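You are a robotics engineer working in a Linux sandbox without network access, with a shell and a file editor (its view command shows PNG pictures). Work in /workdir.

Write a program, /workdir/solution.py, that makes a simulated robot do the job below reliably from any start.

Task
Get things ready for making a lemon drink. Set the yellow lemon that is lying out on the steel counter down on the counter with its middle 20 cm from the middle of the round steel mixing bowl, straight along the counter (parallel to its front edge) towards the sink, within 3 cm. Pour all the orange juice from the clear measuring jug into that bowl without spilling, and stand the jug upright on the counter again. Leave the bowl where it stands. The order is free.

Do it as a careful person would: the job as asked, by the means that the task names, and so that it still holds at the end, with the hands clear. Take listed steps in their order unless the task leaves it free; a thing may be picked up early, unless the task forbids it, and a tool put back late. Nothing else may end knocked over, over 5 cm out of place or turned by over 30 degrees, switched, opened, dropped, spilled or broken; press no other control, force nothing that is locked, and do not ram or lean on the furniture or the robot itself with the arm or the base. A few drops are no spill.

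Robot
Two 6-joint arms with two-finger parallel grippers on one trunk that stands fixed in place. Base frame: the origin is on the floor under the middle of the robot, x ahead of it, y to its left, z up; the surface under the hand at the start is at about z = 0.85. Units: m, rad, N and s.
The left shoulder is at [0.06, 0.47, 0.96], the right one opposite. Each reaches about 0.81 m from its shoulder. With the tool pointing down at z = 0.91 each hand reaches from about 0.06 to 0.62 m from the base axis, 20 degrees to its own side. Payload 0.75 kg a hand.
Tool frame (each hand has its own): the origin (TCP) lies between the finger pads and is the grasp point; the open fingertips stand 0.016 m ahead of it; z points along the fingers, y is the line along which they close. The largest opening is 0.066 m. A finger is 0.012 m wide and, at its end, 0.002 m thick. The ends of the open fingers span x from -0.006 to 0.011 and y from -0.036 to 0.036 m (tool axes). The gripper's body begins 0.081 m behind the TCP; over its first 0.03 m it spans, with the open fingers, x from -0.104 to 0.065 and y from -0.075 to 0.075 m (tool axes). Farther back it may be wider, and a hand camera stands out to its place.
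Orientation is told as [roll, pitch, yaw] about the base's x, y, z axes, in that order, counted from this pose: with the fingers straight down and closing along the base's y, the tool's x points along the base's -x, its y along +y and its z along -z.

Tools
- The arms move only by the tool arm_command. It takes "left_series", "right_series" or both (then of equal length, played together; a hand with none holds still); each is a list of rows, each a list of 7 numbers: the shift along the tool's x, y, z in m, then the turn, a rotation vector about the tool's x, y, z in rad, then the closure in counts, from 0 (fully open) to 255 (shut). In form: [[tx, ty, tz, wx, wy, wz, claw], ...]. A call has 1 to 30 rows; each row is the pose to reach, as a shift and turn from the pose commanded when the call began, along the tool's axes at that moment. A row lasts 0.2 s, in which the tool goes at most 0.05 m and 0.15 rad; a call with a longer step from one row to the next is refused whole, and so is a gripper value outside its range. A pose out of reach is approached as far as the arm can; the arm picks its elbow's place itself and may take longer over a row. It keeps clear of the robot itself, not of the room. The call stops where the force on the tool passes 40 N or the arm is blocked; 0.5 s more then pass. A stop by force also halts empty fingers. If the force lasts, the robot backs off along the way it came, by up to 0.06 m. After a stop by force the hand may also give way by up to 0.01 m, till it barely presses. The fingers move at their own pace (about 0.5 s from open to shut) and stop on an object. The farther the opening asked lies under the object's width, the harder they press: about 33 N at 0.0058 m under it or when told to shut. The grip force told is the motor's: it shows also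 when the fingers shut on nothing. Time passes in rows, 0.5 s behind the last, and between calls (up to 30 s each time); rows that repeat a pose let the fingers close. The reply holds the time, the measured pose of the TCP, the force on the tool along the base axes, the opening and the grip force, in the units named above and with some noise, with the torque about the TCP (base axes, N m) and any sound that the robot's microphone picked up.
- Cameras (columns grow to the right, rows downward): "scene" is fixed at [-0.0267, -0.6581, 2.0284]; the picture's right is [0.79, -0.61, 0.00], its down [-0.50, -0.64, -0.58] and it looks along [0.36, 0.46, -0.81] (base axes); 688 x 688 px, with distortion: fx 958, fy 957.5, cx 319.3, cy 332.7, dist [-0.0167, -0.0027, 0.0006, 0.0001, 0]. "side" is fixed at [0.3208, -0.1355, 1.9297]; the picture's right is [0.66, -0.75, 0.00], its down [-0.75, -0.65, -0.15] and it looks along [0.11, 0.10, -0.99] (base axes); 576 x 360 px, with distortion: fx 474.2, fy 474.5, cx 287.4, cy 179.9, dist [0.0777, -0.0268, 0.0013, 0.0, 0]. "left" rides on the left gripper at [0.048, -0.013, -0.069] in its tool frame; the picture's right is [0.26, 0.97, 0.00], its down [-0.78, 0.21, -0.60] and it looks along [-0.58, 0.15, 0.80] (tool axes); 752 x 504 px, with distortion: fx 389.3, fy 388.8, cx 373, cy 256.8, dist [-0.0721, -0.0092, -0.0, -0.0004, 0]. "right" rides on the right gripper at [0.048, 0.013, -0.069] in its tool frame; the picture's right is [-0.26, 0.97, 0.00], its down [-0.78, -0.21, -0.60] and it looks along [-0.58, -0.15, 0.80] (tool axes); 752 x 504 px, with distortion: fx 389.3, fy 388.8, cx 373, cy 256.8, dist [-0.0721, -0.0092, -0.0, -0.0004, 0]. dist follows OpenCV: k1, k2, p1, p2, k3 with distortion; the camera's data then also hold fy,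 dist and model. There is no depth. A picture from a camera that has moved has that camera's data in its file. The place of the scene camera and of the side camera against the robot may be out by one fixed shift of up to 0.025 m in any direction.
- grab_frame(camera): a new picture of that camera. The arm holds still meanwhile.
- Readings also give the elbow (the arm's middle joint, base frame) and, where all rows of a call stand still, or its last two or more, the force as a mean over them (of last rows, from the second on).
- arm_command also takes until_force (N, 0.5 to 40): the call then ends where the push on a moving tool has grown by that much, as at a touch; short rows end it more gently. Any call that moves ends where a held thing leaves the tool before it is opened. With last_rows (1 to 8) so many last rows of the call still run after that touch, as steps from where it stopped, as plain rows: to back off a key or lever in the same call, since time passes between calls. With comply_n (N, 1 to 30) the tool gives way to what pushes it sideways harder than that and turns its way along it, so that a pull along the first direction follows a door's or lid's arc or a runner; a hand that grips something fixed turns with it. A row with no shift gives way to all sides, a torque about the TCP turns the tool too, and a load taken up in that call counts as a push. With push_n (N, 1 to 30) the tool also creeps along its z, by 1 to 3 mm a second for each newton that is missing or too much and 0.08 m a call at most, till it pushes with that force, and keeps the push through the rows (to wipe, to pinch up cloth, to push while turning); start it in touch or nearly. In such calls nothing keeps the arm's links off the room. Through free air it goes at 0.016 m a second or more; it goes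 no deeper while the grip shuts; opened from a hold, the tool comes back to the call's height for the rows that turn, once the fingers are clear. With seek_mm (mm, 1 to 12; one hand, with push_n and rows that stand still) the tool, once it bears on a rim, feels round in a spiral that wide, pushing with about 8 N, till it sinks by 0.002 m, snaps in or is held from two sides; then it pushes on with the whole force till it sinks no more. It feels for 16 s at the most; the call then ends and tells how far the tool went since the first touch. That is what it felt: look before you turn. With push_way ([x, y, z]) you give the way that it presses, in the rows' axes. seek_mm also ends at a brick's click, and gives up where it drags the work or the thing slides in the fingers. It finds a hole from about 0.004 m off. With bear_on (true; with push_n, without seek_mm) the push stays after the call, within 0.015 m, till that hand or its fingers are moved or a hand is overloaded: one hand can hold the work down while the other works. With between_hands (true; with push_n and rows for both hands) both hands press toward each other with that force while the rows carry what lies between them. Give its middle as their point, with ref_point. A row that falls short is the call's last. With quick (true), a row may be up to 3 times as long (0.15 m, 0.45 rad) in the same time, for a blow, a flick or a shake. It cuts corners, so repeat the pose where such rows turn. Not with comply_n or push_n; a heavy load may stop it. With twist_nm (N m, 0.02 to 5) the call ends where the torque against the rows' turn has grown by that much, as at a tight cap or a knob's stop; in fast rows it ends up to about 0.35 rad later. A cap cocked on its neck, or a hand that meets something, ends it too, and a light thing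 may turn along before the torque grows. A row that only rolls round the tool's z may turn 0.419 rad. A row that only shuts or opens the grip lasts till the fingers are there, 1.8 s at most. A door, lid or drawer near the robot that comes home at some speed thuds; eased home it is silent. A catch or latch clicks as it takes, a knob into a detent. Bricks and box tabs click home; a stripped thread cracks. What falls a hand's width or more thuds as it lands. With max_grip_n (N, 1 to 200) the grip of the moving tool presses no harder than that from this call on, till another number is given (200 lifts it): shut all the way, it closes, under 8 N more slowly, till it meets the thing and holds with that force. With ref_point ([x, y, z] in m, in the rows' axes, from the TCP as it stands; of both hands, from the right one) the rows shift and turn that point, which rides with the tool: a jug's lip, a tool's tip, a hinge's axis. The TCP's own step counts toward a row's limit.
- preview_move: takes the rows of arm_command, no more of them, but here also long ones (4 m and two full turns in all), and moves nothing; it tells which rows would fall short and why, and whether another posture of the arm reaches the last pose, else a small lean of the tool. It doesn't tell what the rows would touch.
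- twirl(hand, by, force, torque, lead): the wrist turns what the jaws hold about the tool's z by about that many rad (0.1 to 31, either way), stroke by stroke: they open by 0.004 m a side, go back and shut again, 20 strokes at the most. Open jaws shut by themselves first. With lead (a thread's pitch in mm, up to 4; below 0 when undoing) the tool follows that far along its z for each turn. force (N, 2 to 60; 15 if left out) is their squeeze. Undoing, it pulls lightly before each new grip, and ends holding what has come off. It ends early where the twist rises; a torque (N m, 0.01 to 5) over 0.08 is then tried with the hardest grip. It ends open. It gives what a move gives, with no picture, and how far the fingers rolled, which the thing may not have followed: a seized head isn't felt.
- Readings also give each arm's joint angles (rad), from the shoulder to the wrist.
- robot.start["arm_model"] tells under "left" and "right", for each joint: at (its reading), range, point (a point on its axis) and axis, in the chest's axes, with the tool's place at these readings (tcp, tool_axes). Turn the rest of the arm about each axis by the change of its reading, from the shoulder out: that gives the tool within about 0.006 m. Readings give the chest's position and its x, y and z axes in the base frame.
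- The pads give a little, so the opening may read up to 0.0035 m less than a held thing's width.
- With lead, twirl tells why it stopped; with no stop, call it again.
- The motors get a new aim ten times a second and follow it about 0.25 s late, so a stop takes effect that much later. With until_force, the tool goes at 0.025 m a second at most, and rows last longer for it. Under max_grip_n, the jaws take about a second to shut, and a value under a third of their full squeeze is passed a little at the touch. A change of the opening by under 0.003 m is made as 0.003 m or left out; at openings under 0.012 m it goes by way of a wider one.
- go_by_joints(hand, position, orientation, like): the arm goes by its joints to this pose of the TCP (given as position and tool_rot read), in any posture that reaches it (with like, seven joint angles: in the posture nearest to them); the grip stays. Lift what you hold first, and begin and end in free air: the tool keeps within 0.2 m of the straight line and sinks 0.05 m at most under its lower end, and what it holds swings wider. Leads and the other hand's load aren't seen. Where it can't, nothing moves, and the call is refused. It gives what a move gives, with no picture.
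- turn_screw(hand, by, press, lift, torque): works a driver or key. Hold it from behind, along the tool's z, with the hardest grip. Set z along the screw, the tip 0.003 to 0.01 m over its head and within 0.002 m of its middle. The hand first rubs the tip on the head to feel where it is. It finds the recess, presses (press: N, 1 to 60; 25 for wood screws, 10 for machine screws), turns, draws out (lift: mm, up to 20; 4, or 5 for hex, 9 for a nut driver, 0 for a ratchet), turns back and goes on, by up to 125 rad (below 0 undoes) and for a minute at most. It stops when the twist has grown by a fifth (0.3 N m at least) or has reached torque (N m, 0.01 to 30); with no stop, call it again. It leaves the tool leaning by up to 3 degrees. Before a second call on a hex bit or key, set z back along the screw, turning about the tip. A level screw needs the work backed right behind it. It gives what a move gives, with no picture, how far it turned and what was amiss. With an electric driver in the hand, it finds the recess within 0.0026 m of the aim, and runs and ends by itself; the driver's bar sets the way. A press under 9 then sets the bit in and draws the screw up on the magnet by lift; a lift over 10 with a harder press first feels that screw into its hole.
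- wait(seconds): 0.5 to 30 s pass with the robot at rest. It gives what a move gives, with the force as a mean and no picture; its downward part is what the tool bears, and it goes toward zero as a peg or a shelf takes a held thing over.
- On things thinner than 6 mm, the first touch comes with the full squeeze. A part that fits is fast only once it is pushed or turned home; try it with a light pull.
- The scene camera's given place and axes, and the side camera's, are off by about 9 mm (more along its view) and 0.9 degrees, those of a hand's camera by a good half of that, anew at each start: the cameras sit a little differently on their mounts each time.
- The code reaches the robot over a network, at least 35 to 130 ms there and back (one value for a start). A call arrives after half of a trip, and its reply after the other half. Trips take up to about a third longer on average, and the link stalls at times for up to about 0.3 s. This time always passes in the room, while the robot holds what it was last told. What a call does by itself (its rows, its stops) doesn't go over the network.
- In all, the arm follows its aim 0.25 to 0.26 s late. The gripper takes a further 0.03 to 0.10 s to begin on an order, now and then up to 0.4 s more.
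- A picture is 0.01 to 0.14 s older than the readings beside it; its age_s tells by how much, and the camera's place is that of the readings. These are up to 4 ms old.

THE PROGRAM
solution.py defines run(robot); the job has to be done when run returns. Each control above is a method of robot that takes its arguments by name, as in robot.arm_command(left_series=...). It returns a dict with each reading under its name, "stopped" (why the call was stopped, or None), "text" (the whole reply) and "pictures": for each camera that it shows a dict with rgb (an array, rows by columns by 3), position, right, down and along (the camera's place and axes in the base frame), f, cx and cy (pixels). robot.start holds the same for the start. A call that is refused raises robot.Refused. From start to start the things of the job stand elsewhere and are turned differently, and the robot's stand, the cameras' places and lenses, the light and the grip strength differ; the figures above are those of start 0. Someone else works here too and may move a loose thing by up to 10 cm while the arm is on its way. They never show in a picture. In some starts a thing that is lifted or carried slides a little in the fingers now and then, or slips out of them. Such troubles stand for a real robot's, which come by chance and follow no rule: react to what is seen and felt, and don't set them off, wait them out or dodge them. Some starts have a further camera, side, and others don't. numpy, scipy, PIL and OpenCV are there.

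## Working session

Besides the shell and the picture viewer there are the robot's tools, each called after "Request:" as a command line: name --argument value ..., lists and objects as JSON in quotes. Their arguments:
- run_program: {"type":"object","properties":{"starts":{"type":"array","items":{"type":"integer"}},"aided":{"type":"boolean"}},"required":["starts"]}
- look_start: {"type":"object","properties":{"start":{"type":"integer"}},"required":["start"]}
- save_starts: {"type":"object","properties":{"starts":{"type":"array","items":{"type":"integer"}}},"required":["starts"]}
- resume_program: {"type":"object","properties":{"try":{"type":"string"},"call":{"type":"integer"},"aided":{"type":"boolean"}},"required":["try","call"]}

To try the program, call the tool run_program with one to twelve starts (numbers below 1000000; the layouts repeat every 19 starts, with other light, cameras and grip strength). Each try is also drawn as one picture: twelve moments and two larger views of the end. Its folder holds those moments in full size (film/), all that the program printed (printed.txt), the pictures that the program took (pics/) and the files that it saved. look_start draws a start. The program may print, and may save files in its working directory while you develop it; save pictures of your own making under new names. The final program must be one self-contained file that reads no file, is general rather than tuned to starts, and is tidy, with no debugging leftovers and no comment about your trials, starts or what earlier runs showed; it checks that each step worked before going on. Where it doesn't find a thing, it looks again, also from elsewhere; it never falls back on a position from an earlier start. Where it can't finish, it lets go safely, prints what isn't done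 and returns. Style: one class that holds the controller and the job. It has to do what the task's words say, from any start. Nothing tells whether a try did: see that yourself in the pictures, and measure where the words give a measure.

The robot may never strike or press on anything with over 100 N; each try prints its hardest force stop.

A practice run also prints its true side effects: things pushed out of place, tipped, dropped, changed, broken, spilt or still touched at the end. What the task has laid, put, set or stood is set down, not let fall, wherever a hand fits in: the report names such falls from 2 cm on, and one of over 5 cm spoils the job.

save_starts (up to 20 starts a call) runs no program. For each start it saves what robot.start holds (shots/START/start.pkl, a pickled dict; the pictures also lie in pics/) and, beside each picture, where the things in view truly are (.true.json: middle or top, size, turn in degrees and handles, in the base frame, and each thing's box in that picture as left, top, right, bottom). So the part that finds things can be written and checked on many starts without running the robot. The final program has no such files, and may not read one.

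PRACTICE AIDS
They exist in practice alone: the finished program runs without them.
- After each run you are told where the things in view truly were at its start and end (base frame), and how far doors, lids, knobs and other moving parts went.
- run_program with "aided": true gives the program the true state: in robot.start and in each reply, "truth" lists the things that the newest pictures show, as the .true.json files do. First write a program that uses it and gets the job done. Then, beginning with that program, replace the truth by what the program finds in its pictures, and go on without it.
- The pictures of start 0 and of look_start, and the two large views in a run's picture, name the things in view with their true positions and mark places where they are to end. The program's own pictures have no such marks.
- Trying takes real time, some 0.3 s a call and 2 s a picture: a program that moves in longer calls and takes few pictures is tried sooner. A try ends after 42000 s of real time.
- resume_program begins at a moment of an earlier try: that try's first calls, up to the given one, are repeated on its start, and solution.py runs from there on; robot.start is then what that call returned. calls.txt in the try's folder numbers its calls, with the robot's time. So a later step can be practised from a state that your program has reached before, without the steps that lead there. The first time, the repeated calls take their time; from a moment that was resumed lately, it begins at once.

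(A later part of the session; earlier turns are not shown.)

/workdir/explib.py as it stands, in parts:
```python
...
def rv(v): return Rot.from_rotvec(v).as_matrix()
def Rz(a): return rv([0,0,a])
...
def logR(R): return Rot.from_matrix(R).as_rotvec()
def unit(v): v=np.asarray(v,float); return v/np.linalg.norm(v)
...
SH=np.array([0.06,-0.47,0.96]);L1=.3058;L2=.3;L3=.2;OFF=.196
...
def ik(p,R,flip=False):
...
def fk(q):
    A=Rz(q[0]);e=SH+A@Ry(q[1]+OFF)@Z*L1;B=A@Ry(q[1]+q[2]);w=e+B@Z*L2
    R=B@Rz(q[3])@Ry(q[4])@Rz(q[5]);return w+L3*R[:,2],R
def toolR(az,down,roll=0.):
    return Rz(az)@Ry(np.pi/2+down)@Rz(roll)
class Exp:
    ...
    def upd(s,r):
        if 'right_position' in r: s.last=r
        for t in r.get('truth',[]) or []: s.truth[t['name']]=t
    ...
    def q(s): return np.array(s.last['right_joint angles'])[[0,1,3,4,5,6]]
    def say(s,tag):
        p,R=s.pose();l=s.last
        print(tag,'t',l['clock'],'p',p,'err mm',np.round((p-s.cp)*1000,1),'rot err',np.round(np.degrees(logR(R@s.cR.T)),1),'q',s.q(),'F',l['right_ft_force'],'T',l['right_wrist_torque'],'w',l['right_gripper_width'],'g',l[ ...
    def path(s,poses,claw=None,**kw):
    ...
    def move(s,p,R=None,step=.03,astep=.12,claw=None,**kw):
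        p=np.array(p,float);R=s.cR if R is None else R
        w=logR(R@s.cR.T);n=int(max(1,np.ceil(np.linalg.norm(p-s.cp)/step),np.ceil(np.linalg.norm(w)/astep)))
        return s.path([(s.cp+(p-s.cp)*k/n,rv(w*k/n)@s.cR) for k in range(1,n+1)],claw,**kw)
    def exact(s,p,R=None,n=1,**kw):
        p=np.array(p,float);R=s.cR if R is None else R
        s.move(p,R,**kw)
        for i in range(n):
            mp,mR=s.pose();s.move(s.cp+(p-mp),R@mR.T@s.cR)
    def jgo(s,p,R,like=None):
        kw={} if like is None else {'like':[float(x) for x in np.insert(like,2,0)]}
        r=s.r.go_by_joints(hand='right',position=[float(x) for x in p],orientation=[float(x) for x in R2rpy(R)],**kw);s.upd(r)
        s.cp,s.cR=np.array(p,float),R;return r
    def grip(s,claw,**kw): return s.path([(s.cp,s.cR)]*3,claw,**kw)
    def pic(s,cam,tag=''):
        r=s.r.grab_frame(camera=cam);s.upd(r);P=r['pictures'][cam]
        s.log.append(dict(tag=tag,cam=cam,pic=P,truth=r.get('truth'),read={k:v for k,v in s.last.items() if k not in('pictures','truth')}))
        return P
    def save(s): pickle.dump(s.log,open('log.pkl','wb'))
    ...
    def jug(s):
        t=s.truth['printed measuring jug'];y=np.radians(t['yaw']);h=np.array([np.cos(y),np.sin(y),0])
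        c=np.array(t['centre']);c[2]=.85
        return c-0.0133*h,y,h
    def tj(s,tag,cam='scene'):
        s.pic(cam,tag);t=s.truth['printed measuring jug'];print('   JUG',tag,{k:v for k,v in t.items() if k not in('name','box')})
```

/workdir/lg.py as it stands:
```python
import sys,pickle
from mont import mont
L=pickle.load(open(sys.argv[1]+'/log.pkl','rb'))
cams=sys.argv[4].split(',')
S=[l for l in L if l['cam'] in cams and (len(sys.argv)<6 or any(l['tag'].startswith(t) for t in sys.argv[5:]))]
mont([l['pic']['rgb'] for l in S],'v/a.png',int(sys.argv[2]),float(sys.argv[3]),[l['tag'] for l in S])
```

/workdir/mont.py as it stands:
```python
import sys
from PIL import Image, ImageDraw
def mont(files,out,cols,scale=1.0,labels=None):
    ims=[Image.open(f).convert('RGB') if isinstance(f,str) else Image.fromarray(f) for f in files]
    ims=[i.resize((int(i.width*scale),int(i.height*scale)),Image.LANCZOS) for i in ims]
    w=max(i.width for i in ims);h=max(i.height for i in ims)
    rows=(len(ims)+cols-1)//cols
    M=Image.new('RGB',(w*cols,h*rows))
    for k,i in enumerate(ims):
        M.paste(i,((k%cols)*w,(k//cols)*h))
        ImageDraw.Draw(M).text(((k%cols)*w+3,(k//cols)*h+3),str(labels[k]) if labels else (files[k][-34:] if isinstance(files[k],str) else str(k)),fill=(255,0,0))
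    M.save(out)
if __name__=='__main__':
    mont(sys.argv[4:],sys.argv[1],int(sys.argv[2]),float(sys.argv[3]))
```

```bash
cd /workdir; cat > plan1.py <<'E'
from explib import *
LIP=np.array([-.0732,0,.142])
a=np.linspace(0,2*np.pi,24,endpoint=False)
BODY=np.concatenate([np.c_[r*np.cos(a),r*np.sin(a),0*a+z] for r,z in[(.0504+.0096*t,.145*t) for t in np.linspace(0,1,8)]]+[LIP[None]])
def reach(down,delta,th,gz,before=.02,m=.025):
    # largest shoulder->bowl distance for lip at radial offset 0
    best=0
    Rg=toolR(np.pi/2,down);g=np.array([.094,0,gz]);out=[]
    for e in np.radians(np.arange(-40,41,5)):
        e0=np.array([-np.sin(e),np.cos(e),0]);k=np.cross(Z,e0);r=[]
        for t in th:
            Rj=rv(k*t)@Rz(e+np.pi/2+np.pi+delta)
            X=(BODY-LIP)@Rj.T-before*e0+[-.04,0,0]
            rr=np.hypot(X[:,0],X[:,1]);h=max(np.max(np.where(rr>.1,-X[:,2],-1))+m,0.01)
            w=Rj@(g-.2*Rg[:,2]-LIP)-before*e0+[0,0,.975+h-.96]
            r.append(np.sqrt(.59**2-w[2]**2-w[1]**2)-w[0])
        out.append((min(r),round(np.degrees(e)),np.round(r,3).tolist()))
    return max(out)
for down in(10,20,30,40):
  for gz in(.08,.1):
    for delta in(-10,-20,-25):
        print(down,gz,delta,reach(np.radians(down),np.radians(delta),np.radians([50,65,80,95,105]),gz)[1:])
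E
python3 plan1.py
```

```text
10 0.08 -10 (-10, [0.791, 0.793, 0.797, 0.794, 0.79])
10 0.08 -20 (-10, [0.819, 0.821, 0.825, 0.824, 0.82])
10 0.08 -25 (-15, [0.832, 0.834, 0.835, 0.833, 0.829])
10 0.1 -10 (-10, [0.786, 0.789, 0.793, 0.791, 0.786])
10 0.1 -20 (-10, [0.813, 0.817, 0.821, 0.82, 0.817])
10 0.1 -25 (-15, [0.825, 0.827, 0.829, 0.827, 0.823])
20 0.08 -10 (-10, [0.772, 0.776, 0.781, 0.779, 0.775])
20 0.08 -20 (-10, [0.8, 0.804, 0.809, 0.808, 0.805])
20 0.08 -25 (-15, [0.811, 0.814, 0.816, 0.814, 0.81])
20 0.1 -10 (-10, [0.766, 0.771, 0.776, 0.775, 0.771])
20 0.1 -20 (-10, [0.793, 0.799, 0.804, 0.804, 0.801])
20 0.1 -25 (-10, [0.804, 0.809, 0.814, 0.815, 0.813])
30 0.08 -10 (-10, [0.746, 0.752, 0.758, 0.757, 0.753])
30 0.08 -20 (-10, [0.775, 0.78, 0.786, 0.786, 0.784])
30 0.08 -25 (-10, [0.785, 0.791, 0.797, 0.797, 0.796])
30 0.1 -10 (-10, [0.739, 0.745, 0.752, 0.751, 0.748])
30 0.1 -20 (-10, [0.767, 0.774, 0.78, 0.781, 0.778])
30 0.1 -25 (-5, [0.778, 0.788, 0.797, 0.801, 0.801])
40 0.08 -10 (-10, [0.715, 0.722, 0.729, 0.729, 0.725])
40 0.08 -20 (-10, [0.743, 0.751, 0.758, 0.758, 0.756])
40 0.08 -25 (-5, [0.755, 0.766, 0.776, 0.78, 0.78])
40 0.1 -10 (-10, [0.706, 0.714, 0.723, 0.722, 0.719])
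40 0.1 -20 (-5, [0.735, 0.748, 0.759, 0.764, 0.763])
40 0.1 -25 (-5, [0.748, 0.76, 0.771, 0.776, 0.776])
```

```bash
cd /workdir; cat > e3.py <<'E'
LIP=np.array([-.0732,0,.142])
def run(robot):
    s=Exp(robot);c,y,h=s.jug();B=np.array(s.truth['steel mixing bowl']['centre'])
    radial=np.arctan2(c[1]+.47,c[0]-.06);down=np.radians(25)
    side=max([1,-1],key=lambda k:np.cos(y+k*np.pi/2-radial))
    Rg=toolR(side*np.pi/2,down);gj=np.array([.094,0,.095])+.003*Rg[:,2]
    R=Rz(y)@Rg;g=c+Rz(y)@gj
    pre=g-.08*R[:,2]
    s.grip(115)
    s.jgo(pre+[0,0,.15],R,ik(pre+[0,0,.15],R));s.say('up');s.pic('right','up')
    s.exact(pre,R,1);s.say('pre');s.pic('right','pre')
    s.exact(g-.04*R[:,2],R,1,step=.015);s.pic('right','near')
    s.exact(g,R,1,step=.015);s.say('at');s.pic('right','at');s.tj('at')
    s.grip(255);s.say('shut')
    p0=s.cp.copy();R00=s.cR.copy()
    s.exact(g+[0,0,.17],R,1,step=.015);s.say('lift');s.tj('lift');s.pic('right','lift')
    rad=unit((B-SH)*[1,1,0]);ra=np.arctan2(rad[1],rad[0]);dist=np.linalg.norm((B-SH)[:2])
    e=ra+side*np.radians(80);delta=-side*np.radians(20);off=max(0.0,dist-.78)
    e0=np.array([np.cos(e),np.sin(e),0]);k=np.cross(Z,e0)
    def pose(t):
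        th=np.radians(t);Rj=rv(k*th)@Rz(e+np.pi+delta)
        S=B*[1,1,0]-.02*e0-(off+.14*max(0,1-t/45)**1.)*rad+[0,0,.975+.025+max(0,.145*np.cos(th))]
        return S+Rj@(gj-LIP),Rj@Rg
    s.exact(*pose(0),1,step=.015,astep=.06);s.say('stage');s.tj('stage')
    dp=s.cp-pose(0)[0];dR=s.cR@pose(0)[1].T
    def go(a,b,st):
        s.path([(pose(t)[0]+dp,dR@pose(t)[1]) for t in np.linspace(a,b,int(abs(b-a)/st)+1)[1:]])
    t0=0
    for t in (45,55,62,69,76,83,90,97,108):
        go(t0,t,3 if t==45 else 1);t0=t;s.say(f'th{t}');print('    true err',np.round(s.pose()[0]-pose(t)[0],3));s.tj(f'th{t}');s.pic('side',f'th{t}')
        if t in(69,90): s.pic('right',f'th{t}')
    s.upd(robot.wait(seconds=2));s.tj('end');print(s.truth['steel mixing bowl'])
    go(108,0,4);s.say('back')
    s.exact(g+[0,0,.17],R,0,step=.02,astep=.08);s.exact(g+[0,0,.02],R,1,step=.02);s.tj('low')
    s.move(p0,R00,step=.005);s.say('down');s.tj('down');s.grip(115);s.move(s.cp-.08*R[:,2],step=.015);s.move(s.cp+[0,0,.12]);s.tj('away');s.pic('side','away')
    s.save()
E
cat explib.py e3.py > solution.py
```

```text
(no output)
```

Request:
run_program --starts '[9]' --aided true

```text
start 9: the program crashed; ended at 2 s after 2 calls; force stops 0; side effects: none; picture: runs/004_start9/film.png
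truly, at the start (base frame, m): lemon middle [0.436, -0.022, 0.878], turned -126.0 degrees; steel counter top top [0.675, -0.33, 0.85], turned -90.0 degrees; printed measuring jug middle [0.552, -0.202, 0.922], turned 60.0 degrees; steel mixing bowl middle [0.537, 0.207, 0.912], turned -90.0 degrees; nail brush middle [0.618, -0.4, 0.867], turned -102.0 degrees
truly, at the end (base frame, m): lemon middle [0.436, -0.022, 0.878], turned -126.0 degrees; steel counter top top [0.675, -0.33, 0.85], turned -90.0 degrees; printed measuring jug middle [0.552, -0.202, 0.922], turned 60.0 degrees; steel mixing bowl middle [0.537, 0.207, 0.912], turned -90.0 degrees; nail brush middle [0.618, -0.4, 0.867], turned -102.0 degrees
Traceback (most recent call last):
  File "solution.py", line 93, in run
    s.jgo(pre+[0,0,.15],R,ik(pre+[0,0,.15],R));s.say('up');s.pic('right','up')
    ~~~~~^^^^^^^^^^^^^^^^^^^^^^^^^^^^^^^^^^^^^
  File "solution.py", line 67, in jgo
    r=s.r.go_by_joints(hand='right',position=[float(x) for x in p],orientation=[float(x) for x in R2rpy(R)],**kw);s.upd(r)
Refused: it found no way there; nothing moved
```

```bash
cd /workdir; d=$(ls -d runs/*/ | tail -1); cat $d/printed.txt | sed "s/'size': [^]]*], //; s/ F \[.*\] w / w /; s/'foot_top_z': [^]]*], //"; python3 lg.py $d 4 0.65 scene stage th end away
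```

```text
Traceback (most recent call last):
  File "solution.py", line 93, in run
    s.jgo(pre+[0,0,.15],R,ik(pre+[0,0,.15],R));s.say('up');s.pic('right','up')
    ~~~~~^^^^^^^^^^^^^^^^^^^^^^^^^^^^^^^^^^^^^
  File "solution.py", line 67, in jgo
    r=s.r.go_by_joints(hand='right',position=[float(x) for x in p],orientation=[float(x) for x in R2rpy(R)],**kw);s.upd(r)
Refused: it found no way there; nothing movedTraceback (most recent call last):
  File "/workdir/lg.py", line 3, in <module>
    L=pickle.load(open(sys.argv[1]+'/log.pkl','rb'))
                  ~~~~^^^^^^^^^^^^^^^^^^^^^^^^^^^^^
FileNotFoundError: [Errno 2] No such file or directory: 'runs/004_start9//log.pkl'
```

View /workdir/v/a.png

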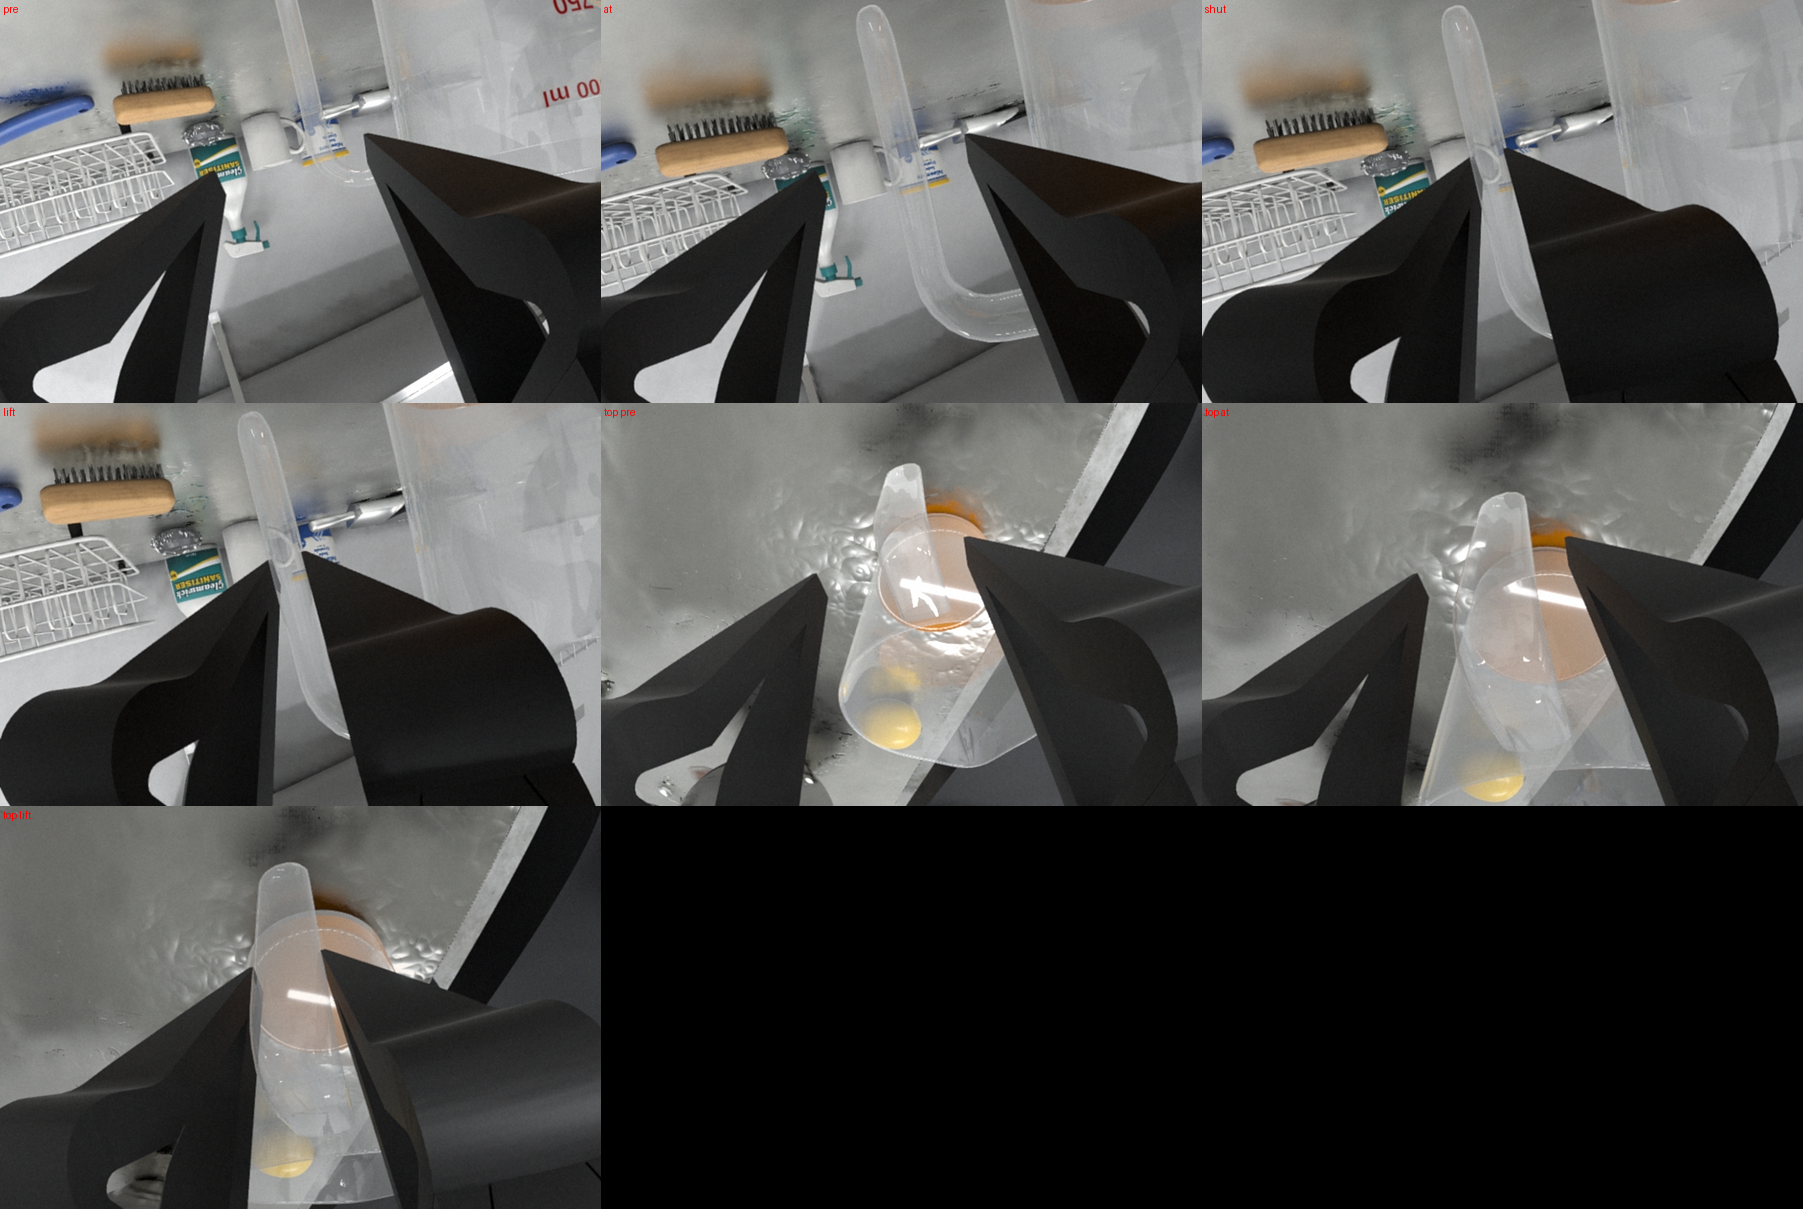

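```bash
cd /workdir; cat >> explib.py <<'E'
    def jgo(s,p,R,like=None):
        q0=ik(s.cp,s.cR,s.q()[4]<0);q1=ik(p,R) if like is None else like
        P=[fk(q0+(q1-q0)*t) for t in np.linspace(0,1,201)];out=[];lp,lR=P[0]
        for a,A in P[1:]:
            if np.linalg.norm(a-lp)>.03 or np.linalg.norm(logR(A@lR.T))>.1: out.append((a,A));lp,lR=a,A
        return s.path(out+[P[-1]])
E
cat explib.py e3.py > solution.py
```

```text
(no output)
```

Request:
run_program --starts '[9]' --aided true

```text
start 9: the program crashed; ended at 1 s after 1 calls; force stops 0; side effects: none; picture: runs/005_start9/film.png
truly, at the start (base frame, m): lemon middle [0.436, -0.022, 0.878], turned -126.0 degrees; steel counter top top [0.675, -0.33, 0.85], turned -90.0 degrees; printed measuring jug middle [0.552, -0.202, 0.922], turned 60.0 degrees; steel mixing bowl middle [0.537, 0.207, 0.912], turned -90.0 degrees; nail brush middle [0.618, -0.4, 0.867], turned -102.0 degrees
truly, at the end (base frame, m): lemon middle [0.436, -0.022, 0.878], turned -126.0 degrees; steel counter top top [0.675, -0.33, 0.85], turned -90.0 degrees; printed measuring jug middle [0.552, -0.202, 0.922], turned 60.0 degrees; steel mixing bowl middle [0.537, 0.207, 0.912], turned -90.0 degrees; nail brush middle [0.618, -0.4, 0.867], turned -102.0 degrees
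Traceback (most recent call last):
  File "solution.py", line 99, in run
    s.jgo(pre+[0,0,.15],R,ik(pre+[0,0,.15],R));s.say('up');s.pic('right','up')
    ~~~~~^^^^^^^^^^^^^^^^^^^^^^^^^^^^^^^^^^^^^
  File "solution.py", line 86, in jgo
    P=[fk(q0+(q1-q0)*t) for t in np.linspace(0,1,201)];out=[];lp,lR=P[0]
              ~~^~~
TypeError: unsupported operand type(s) for -: 'NoneType' and 'float'
```

```bash
cd /workdir; d=$(ls -d runs/*/ | tail -1); cat $d/printed.txt | sed "s/'size': [^]]*], //; s/ F \[.*\] w / w /; s/'foot_top_z': [^]]*], //"; python3 lg.py $d 4 0.65 scene stage th end away
```

```text
Traceback (most recent call last):
  File "solution.py", line 99, in run
    s.jgo(pre+[0,0,.15],R,ik(pre+[0,0,.15],R));s.say('up');s.pic('right','up')
    ~~~~~^^^^^^^^^^^^^^^^^^^^^^^^^^^^^^^^^^^^^
  File "solution.py", line 86, in jgo
    P=[fk(q0+(q1-q0)*t) for t in np.linspace(0,1,201)];out=[];lp,lR=P[0]
              ~~^~~
TypeError: unsupported operand type(s) for -: 'NoneType' and 'float'Traceback (most recent call last):
  File "/workdir/lg.py", line 3, in <module>
    L=pickle.load(open(sys.argv[1]+'/log.pkl','rb'))
                  ~~~~^^^^^^^^^^^^^^^^^^^^^^^^^^^^^
FileNotFoundError: [Errno 2] No such file or directory: 'runs/005_start9//log.pkl'
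```

Request:
run_program --starts '[5]' --aided true

```text
start 5: the program ran to its end; ended at 74 s after 64 calls; force stops 0; side effects: none; picture: runs/006_start5/film.png
truly, at the start (base frame, m): lemon middle [0.318, 0.014, 0.878], turned 171.0 degrees; steel counter top top [0.625, -0.28, 0.85], turned -90.0 degrees; printed measuring jug middle [0.38, -0.196, 0.922], turned 86.0 degrees; steel mixing bowl middle [0.473, 0.23, 0.912], turned -90.0 degrees; nail brush middle [0.56, -0.35, 0.867], turned -102.0 degrees; dish brush middle [0.57, -0.54, 0.87], turned -86.0 degrees; scouring pad middle [0.6, 0.52, 0.855]
truly, at the end (base frame, m): lemon middle [0.318, 0.014, 0.878], turned 171.0 degrees; steel counter top top [0.625, -0.28, 0.85], turned -90.0 degrees; printed measuring jug middle [0.384, -0.196, 0.922], turned 83.0 degrees; steel mixing bowl middle [0.473, 0.23, 0.912], turned -90.0 degrees; nail brush middle [0.56, -0.35, 0.867], turned -102.0 degrees; scouring pad middle [0.6, 0.52, 0.855]
truly, parts that move: fridge power switch turns from -9 (shut) to 9 (open) degrees: 9 at the start, 9 to 9 on the way, 9 at the end
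': 87, 'foot_top_z': [0.996, 1.205], 'handles': [[0.353, 0.192, 1.177]]}
th90 t 44.2 p [0.3755 0.1791 1.1654] err mm [-0.4  3.2 -8.4] rot err [-1.2 -0.6  0.1] q [ 0.939  0.892  0.679  2.023  0.799 -0.503] F [4.1, 7.2, 4.1] T [-0.27, -0.08, -0.31] w 0.0092 g 32.8 None []
    true err [0.002 0.005 0.007]
   JUG th90 {'centre': [0.368, 0.212, 1.095], 'size': [0.173, 0.12, 0.145], 'yaw': -98.0, 'tilt': 94, 'foot_top_z': [0.989, 1.201], 'handles': [[0.371, 0.184, 1.171]]}
th97 t 46.6 p [0.3938 0.1724 1.1685] err mm [ -0.5   3.4 -10. ] rot err [-1.2 -0.8 -0.1] q [ 0.92   0.913  0.66   2.103  0.798 -0.454] F [-3.9, -4.3, 2.7] T [-0.3, -0.1, -0.32] w 0.0092 g 33.5 None []
    true err [0.002 0.005 0.006]
   JUG th97 {'centre': [0.378, 0.208, 1.102], 'size': [0.173, 0.12, 0.145], 'yaw': -81.0, 'tilt': 101, 'foot_top_z': [0.988, 1.215], 'handles': [[0.39, 0.177, 1.175]]}
th108 t 49.7 p [0.4232 0.1643 1.1671] err mm [ -0.6   6.4 -13.9] rot err [-2.  -0.5  0. ] q [ 0.895  0.967  0.599  2.203  0.78  -0.339] F [-20.7, -26.6, -3.6] T [-0.02, -0.36, 0.25] w 0.0092 g 33.1 None []
    true err [0.002 0.008 0.002]
   JUG th108 {'centre': [0.395, 0.204, 1.107], 'size': [0.173, 0.12, 0.145], 'yaw': -61.0, 'tilt': 112, 'foot_top_z': [0.986, 1.227], 'handles': [[0.42, 0.168, 1.175]]}
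   JUG end {'centre': [0.396, 0.204, 1.107], 'size': [0.173, 0.12, 0.145], 'yaw': -61.0, 'tilt': 112, 'foot_top_z': [0.986, 1.228], 'handles': [[0.421, 0.168, 1.175]]}
{'name': 'steel mixing bowl', 'centre': [0.473, 0.23, 0.912], 'size': [0.26, 0.256, 0.125], 'yaw': -90.0, 'tilt': 0, 'foot_top_z': [0.85, 0.975]}
back t 58.9 p [0.2063 0.0997 1.0875] err mm [  4.4   5.8 -25. ] rot err [-2.8  1.3 -0.3] q [ 1.215  0.22   1.566  0.883  0.41  -0.99 ] F [8.7, 18.2, -1.0] T [-0.14, 0.35, 0.21] w 0.0092 g 32.9 None []
   JUG low {'centre': [0.382, -0.196, 0.934], 'size': [0.173, 0.12, 0.145], 'yaw': 83.0, 'tilt': 5, 'foot_top_z': [0.854, 1.015], 'handles': [[0.391, -0.117, 0.948]]}
down t 68.4 p [ 0.3897 -0.1125  0.9508] err mm [-0.5  0.8  4.5] rot err [-1.2 -0.6  0.6] q [ 1.189  0.363  1.874 -1.398  1.068  2.119] F [-0.9, 1.7, 6.7] T [-0.49, -0.03, -0.35] w 0.0092 g 33.4 None []
   JUG down {'centre': [0.383, -0.193, 0.926], 'size': [0.173, 0.12, 0.145], 'yaw': 83.0, 'tilt': 3, 'foot_top_z': [0.848, 1.004], 'handles': [[0.393, -0.114, 0.937]]}
   JUG away {'centre': [0.384, -0.196, 0.922], 'size': [0.173, 0.12, 0.145], 'yaw': 83.0, 'tilt': 0, 'foot_top_z': [0.85, 0.995], 'handles': [[0.395, -0.117, 0.93]]}
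```

```bash
cd /workdir; d=$(ls -d runs/*/ | tail -1); head -12 $d/printed.txt | sed "s/'size': [^]]*], //; s/ F \[.*\] w / w /; s/'foot_top_z': [^]]*], //"; python3 lg.py $d 4 0.65 scene stage th end away
```

```text
up t 5.2 p [ 0.3151 -0.1126  1.13  ] err mm [-0.9 -2.   2.5] rot err [-0.3 -0.1 -0.3] q [ 1.374  0.075  1.632 -1.15   1.407  1.639] w 0.036 g 0.1 None []
pre t 8.0 p [ 0.3164 -0.1106  0.9751] err mm [ 0.3 -0.1  3.3] rot err [-0.  -0.5 -0.1] q [ 1.372  0.265  1.929 -1.278  1.223  2.112] w 0.036 g 0.0 None []
at t 12.5 p [ 0.3894 -0.116   0.9431] err mm [-0.8 -2.7 -3.2] rot err [-1.2 -0.2 -0. ] q [ 1.187  0.372  1.887 -1.398  1.066  2.142] w 0.036 g 0.0 None []
   JUG at {'centre': [0.384, -0.199, 0.922], 'yaw': 84.0, 'tilt': 0, 'handles': [[0.392, -0.119, 0.93]]}
shut t 14.3 p [ 0.3896 -0.1159  0.943 ] err mm [-0.6 -2.6 -3.3] rot err [-1.7  0.1  0.2] q [ 1.185  0.372  1.885 -1.393  1.065  2.126] w 0.0099 g 32.7 None []
lift t 18.1 p [ 0.3873 -0.1169  1.1117] err mm [  0.    3.1 -25.6] rot err [-1.6  1.6 -0.8] q [ 1.19   0.138  1.606 -1.161  1.225  1.602] w 0.0095 g 32.9 None []
   JUG lift {'centre': [0.384, -0.196, 1.083], 'yaw': 85.0, 'tilt': 6, 'handles': [[0.391, -0.118, 1.099]]}
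stage t 25.5 p [0.1995 0.0936 1.0908] err mm [ -2.4  -0.3 -21.7] rot err [-2.4  0.9  0. ] q [ 1.225  0.19   1.599  0.892  0.398 -1.002] w 0.0095 g 32.7 None []
   JUG stage {'centre': [0.28, 0.094, 1.067], 'yaw': 178.0, 'tilt': 7, 'handles': [[0.201, 0.097, 1.084]]}
th45 t 29.3 p [0.2824 0.2135 1.1772] err mm [ -2.1   3.3 -18.7] rot err [-2.3  0.2 -0.1] q [ 1.082  0.848  0.445  1.121  0.768 -0.33 ] w 0.0095 g 32.7 None []
    true err [ 0.001  0.005 -0.003]
   JUG th45 {'centre': [0.326, 0.229, 1.112], 'yaw': -172.0, 'tilt': 52, 'handles': [[0.278, 0.219, 1.177]]}
```

View /workdir/v/a.png

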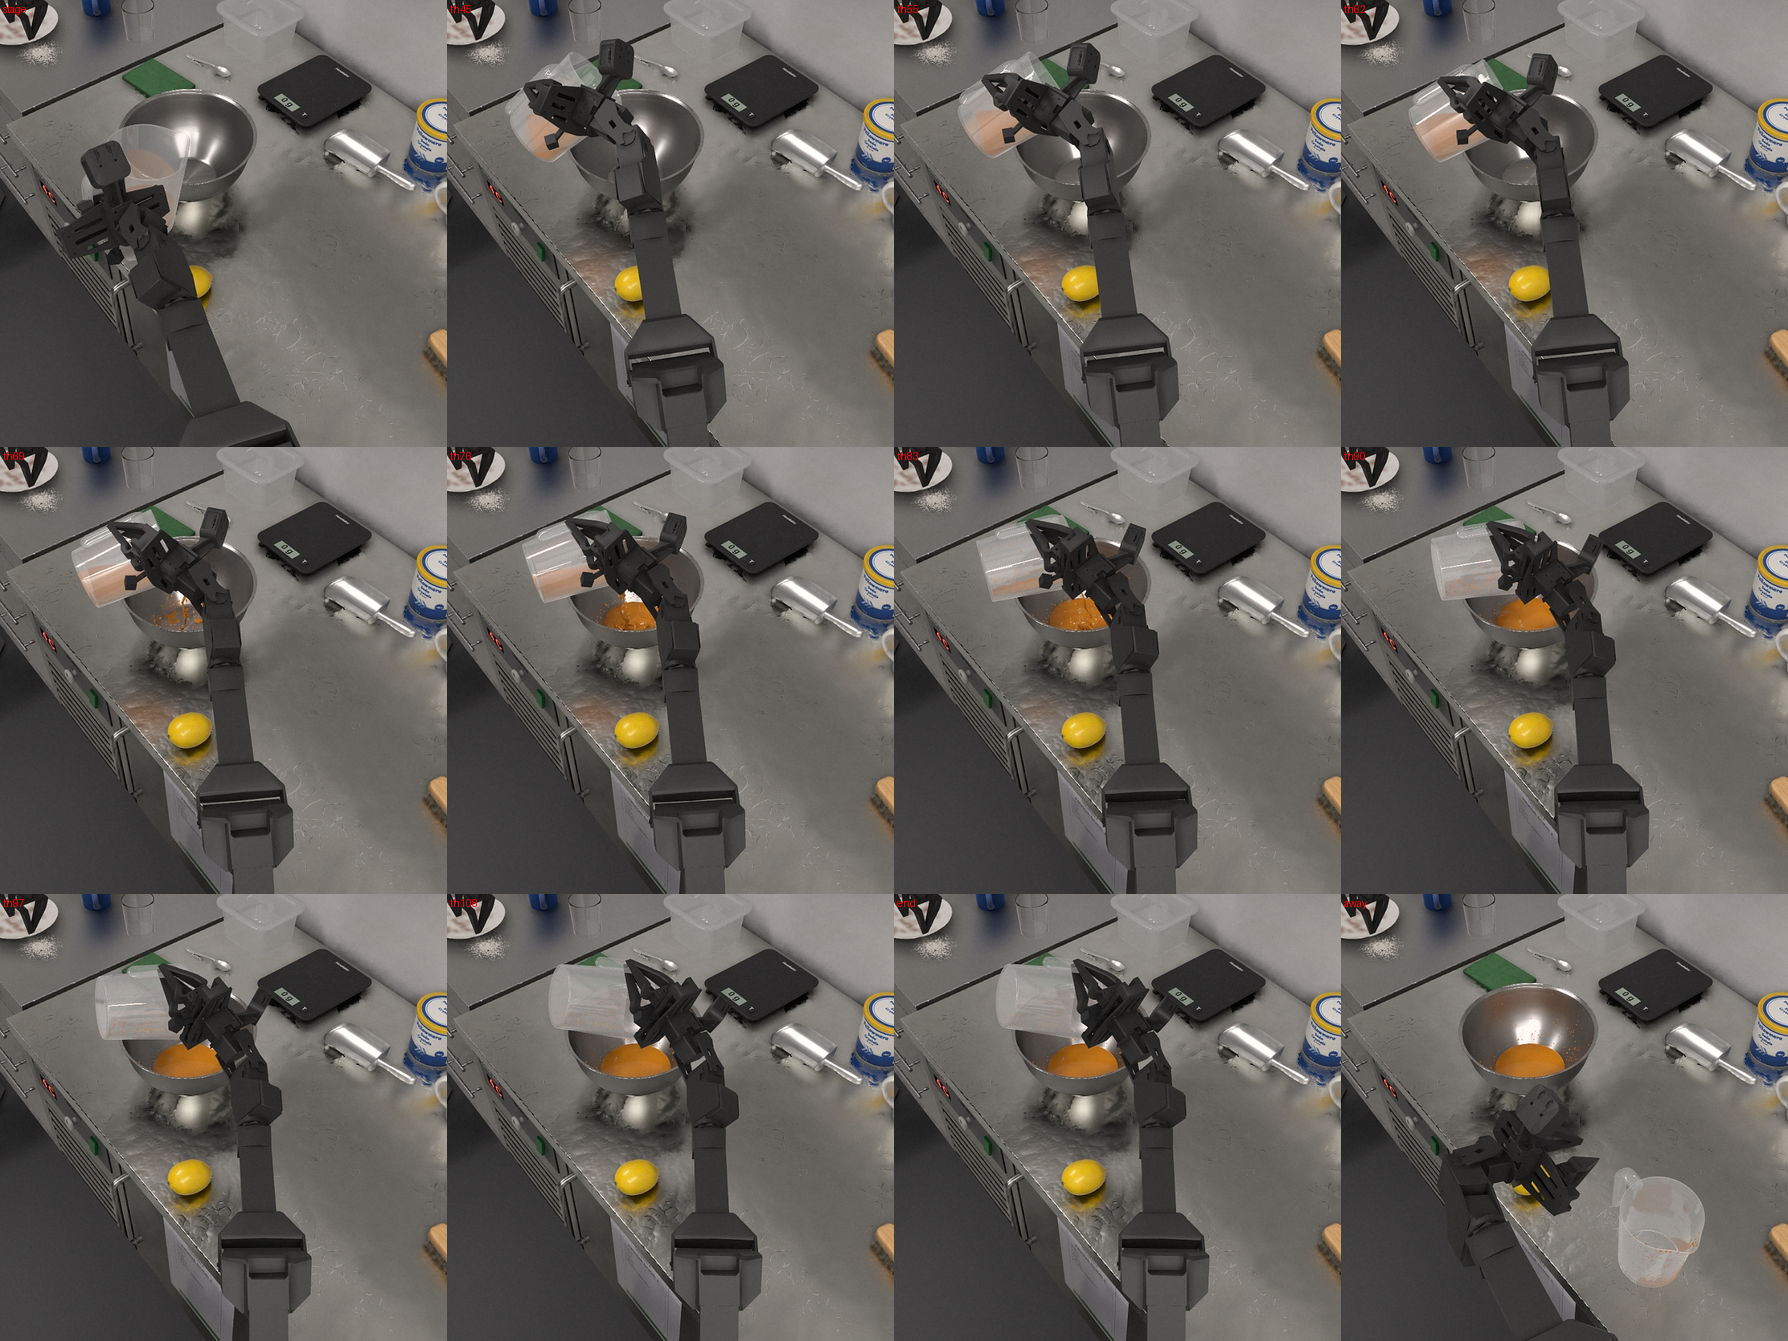

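```bash
cd /workdir; python3 - <<'E'
import pickle,cv2,numpy as np
from mont import mont
L=pickle.load(open('runs/006_start5/log.pkl','rb'))
def g(c,t): return [l for l in L if l['cam']==c and l['tag']==t][0]['pic']['rgb']
def cr(im,x0,y0,w): return cv2.resize(im[y0:y0+w,x0:x0+w],(470,470),interpolation=cv2.INTER_CUBIC)
ims=[cr(g('side',t),160,180,180) for t in('th69','th76','th83','th97')]+[cr(g('scene','away'),170,120,240),cr(g('scene','away'),400,410,240)]+[cv2.resize(g('right',t),(470,315)) for t in ('th69','th90','up','pre','near','lift')]
mont(ims,'v/a.png',4,1)
E
```

```text
(no output)
```

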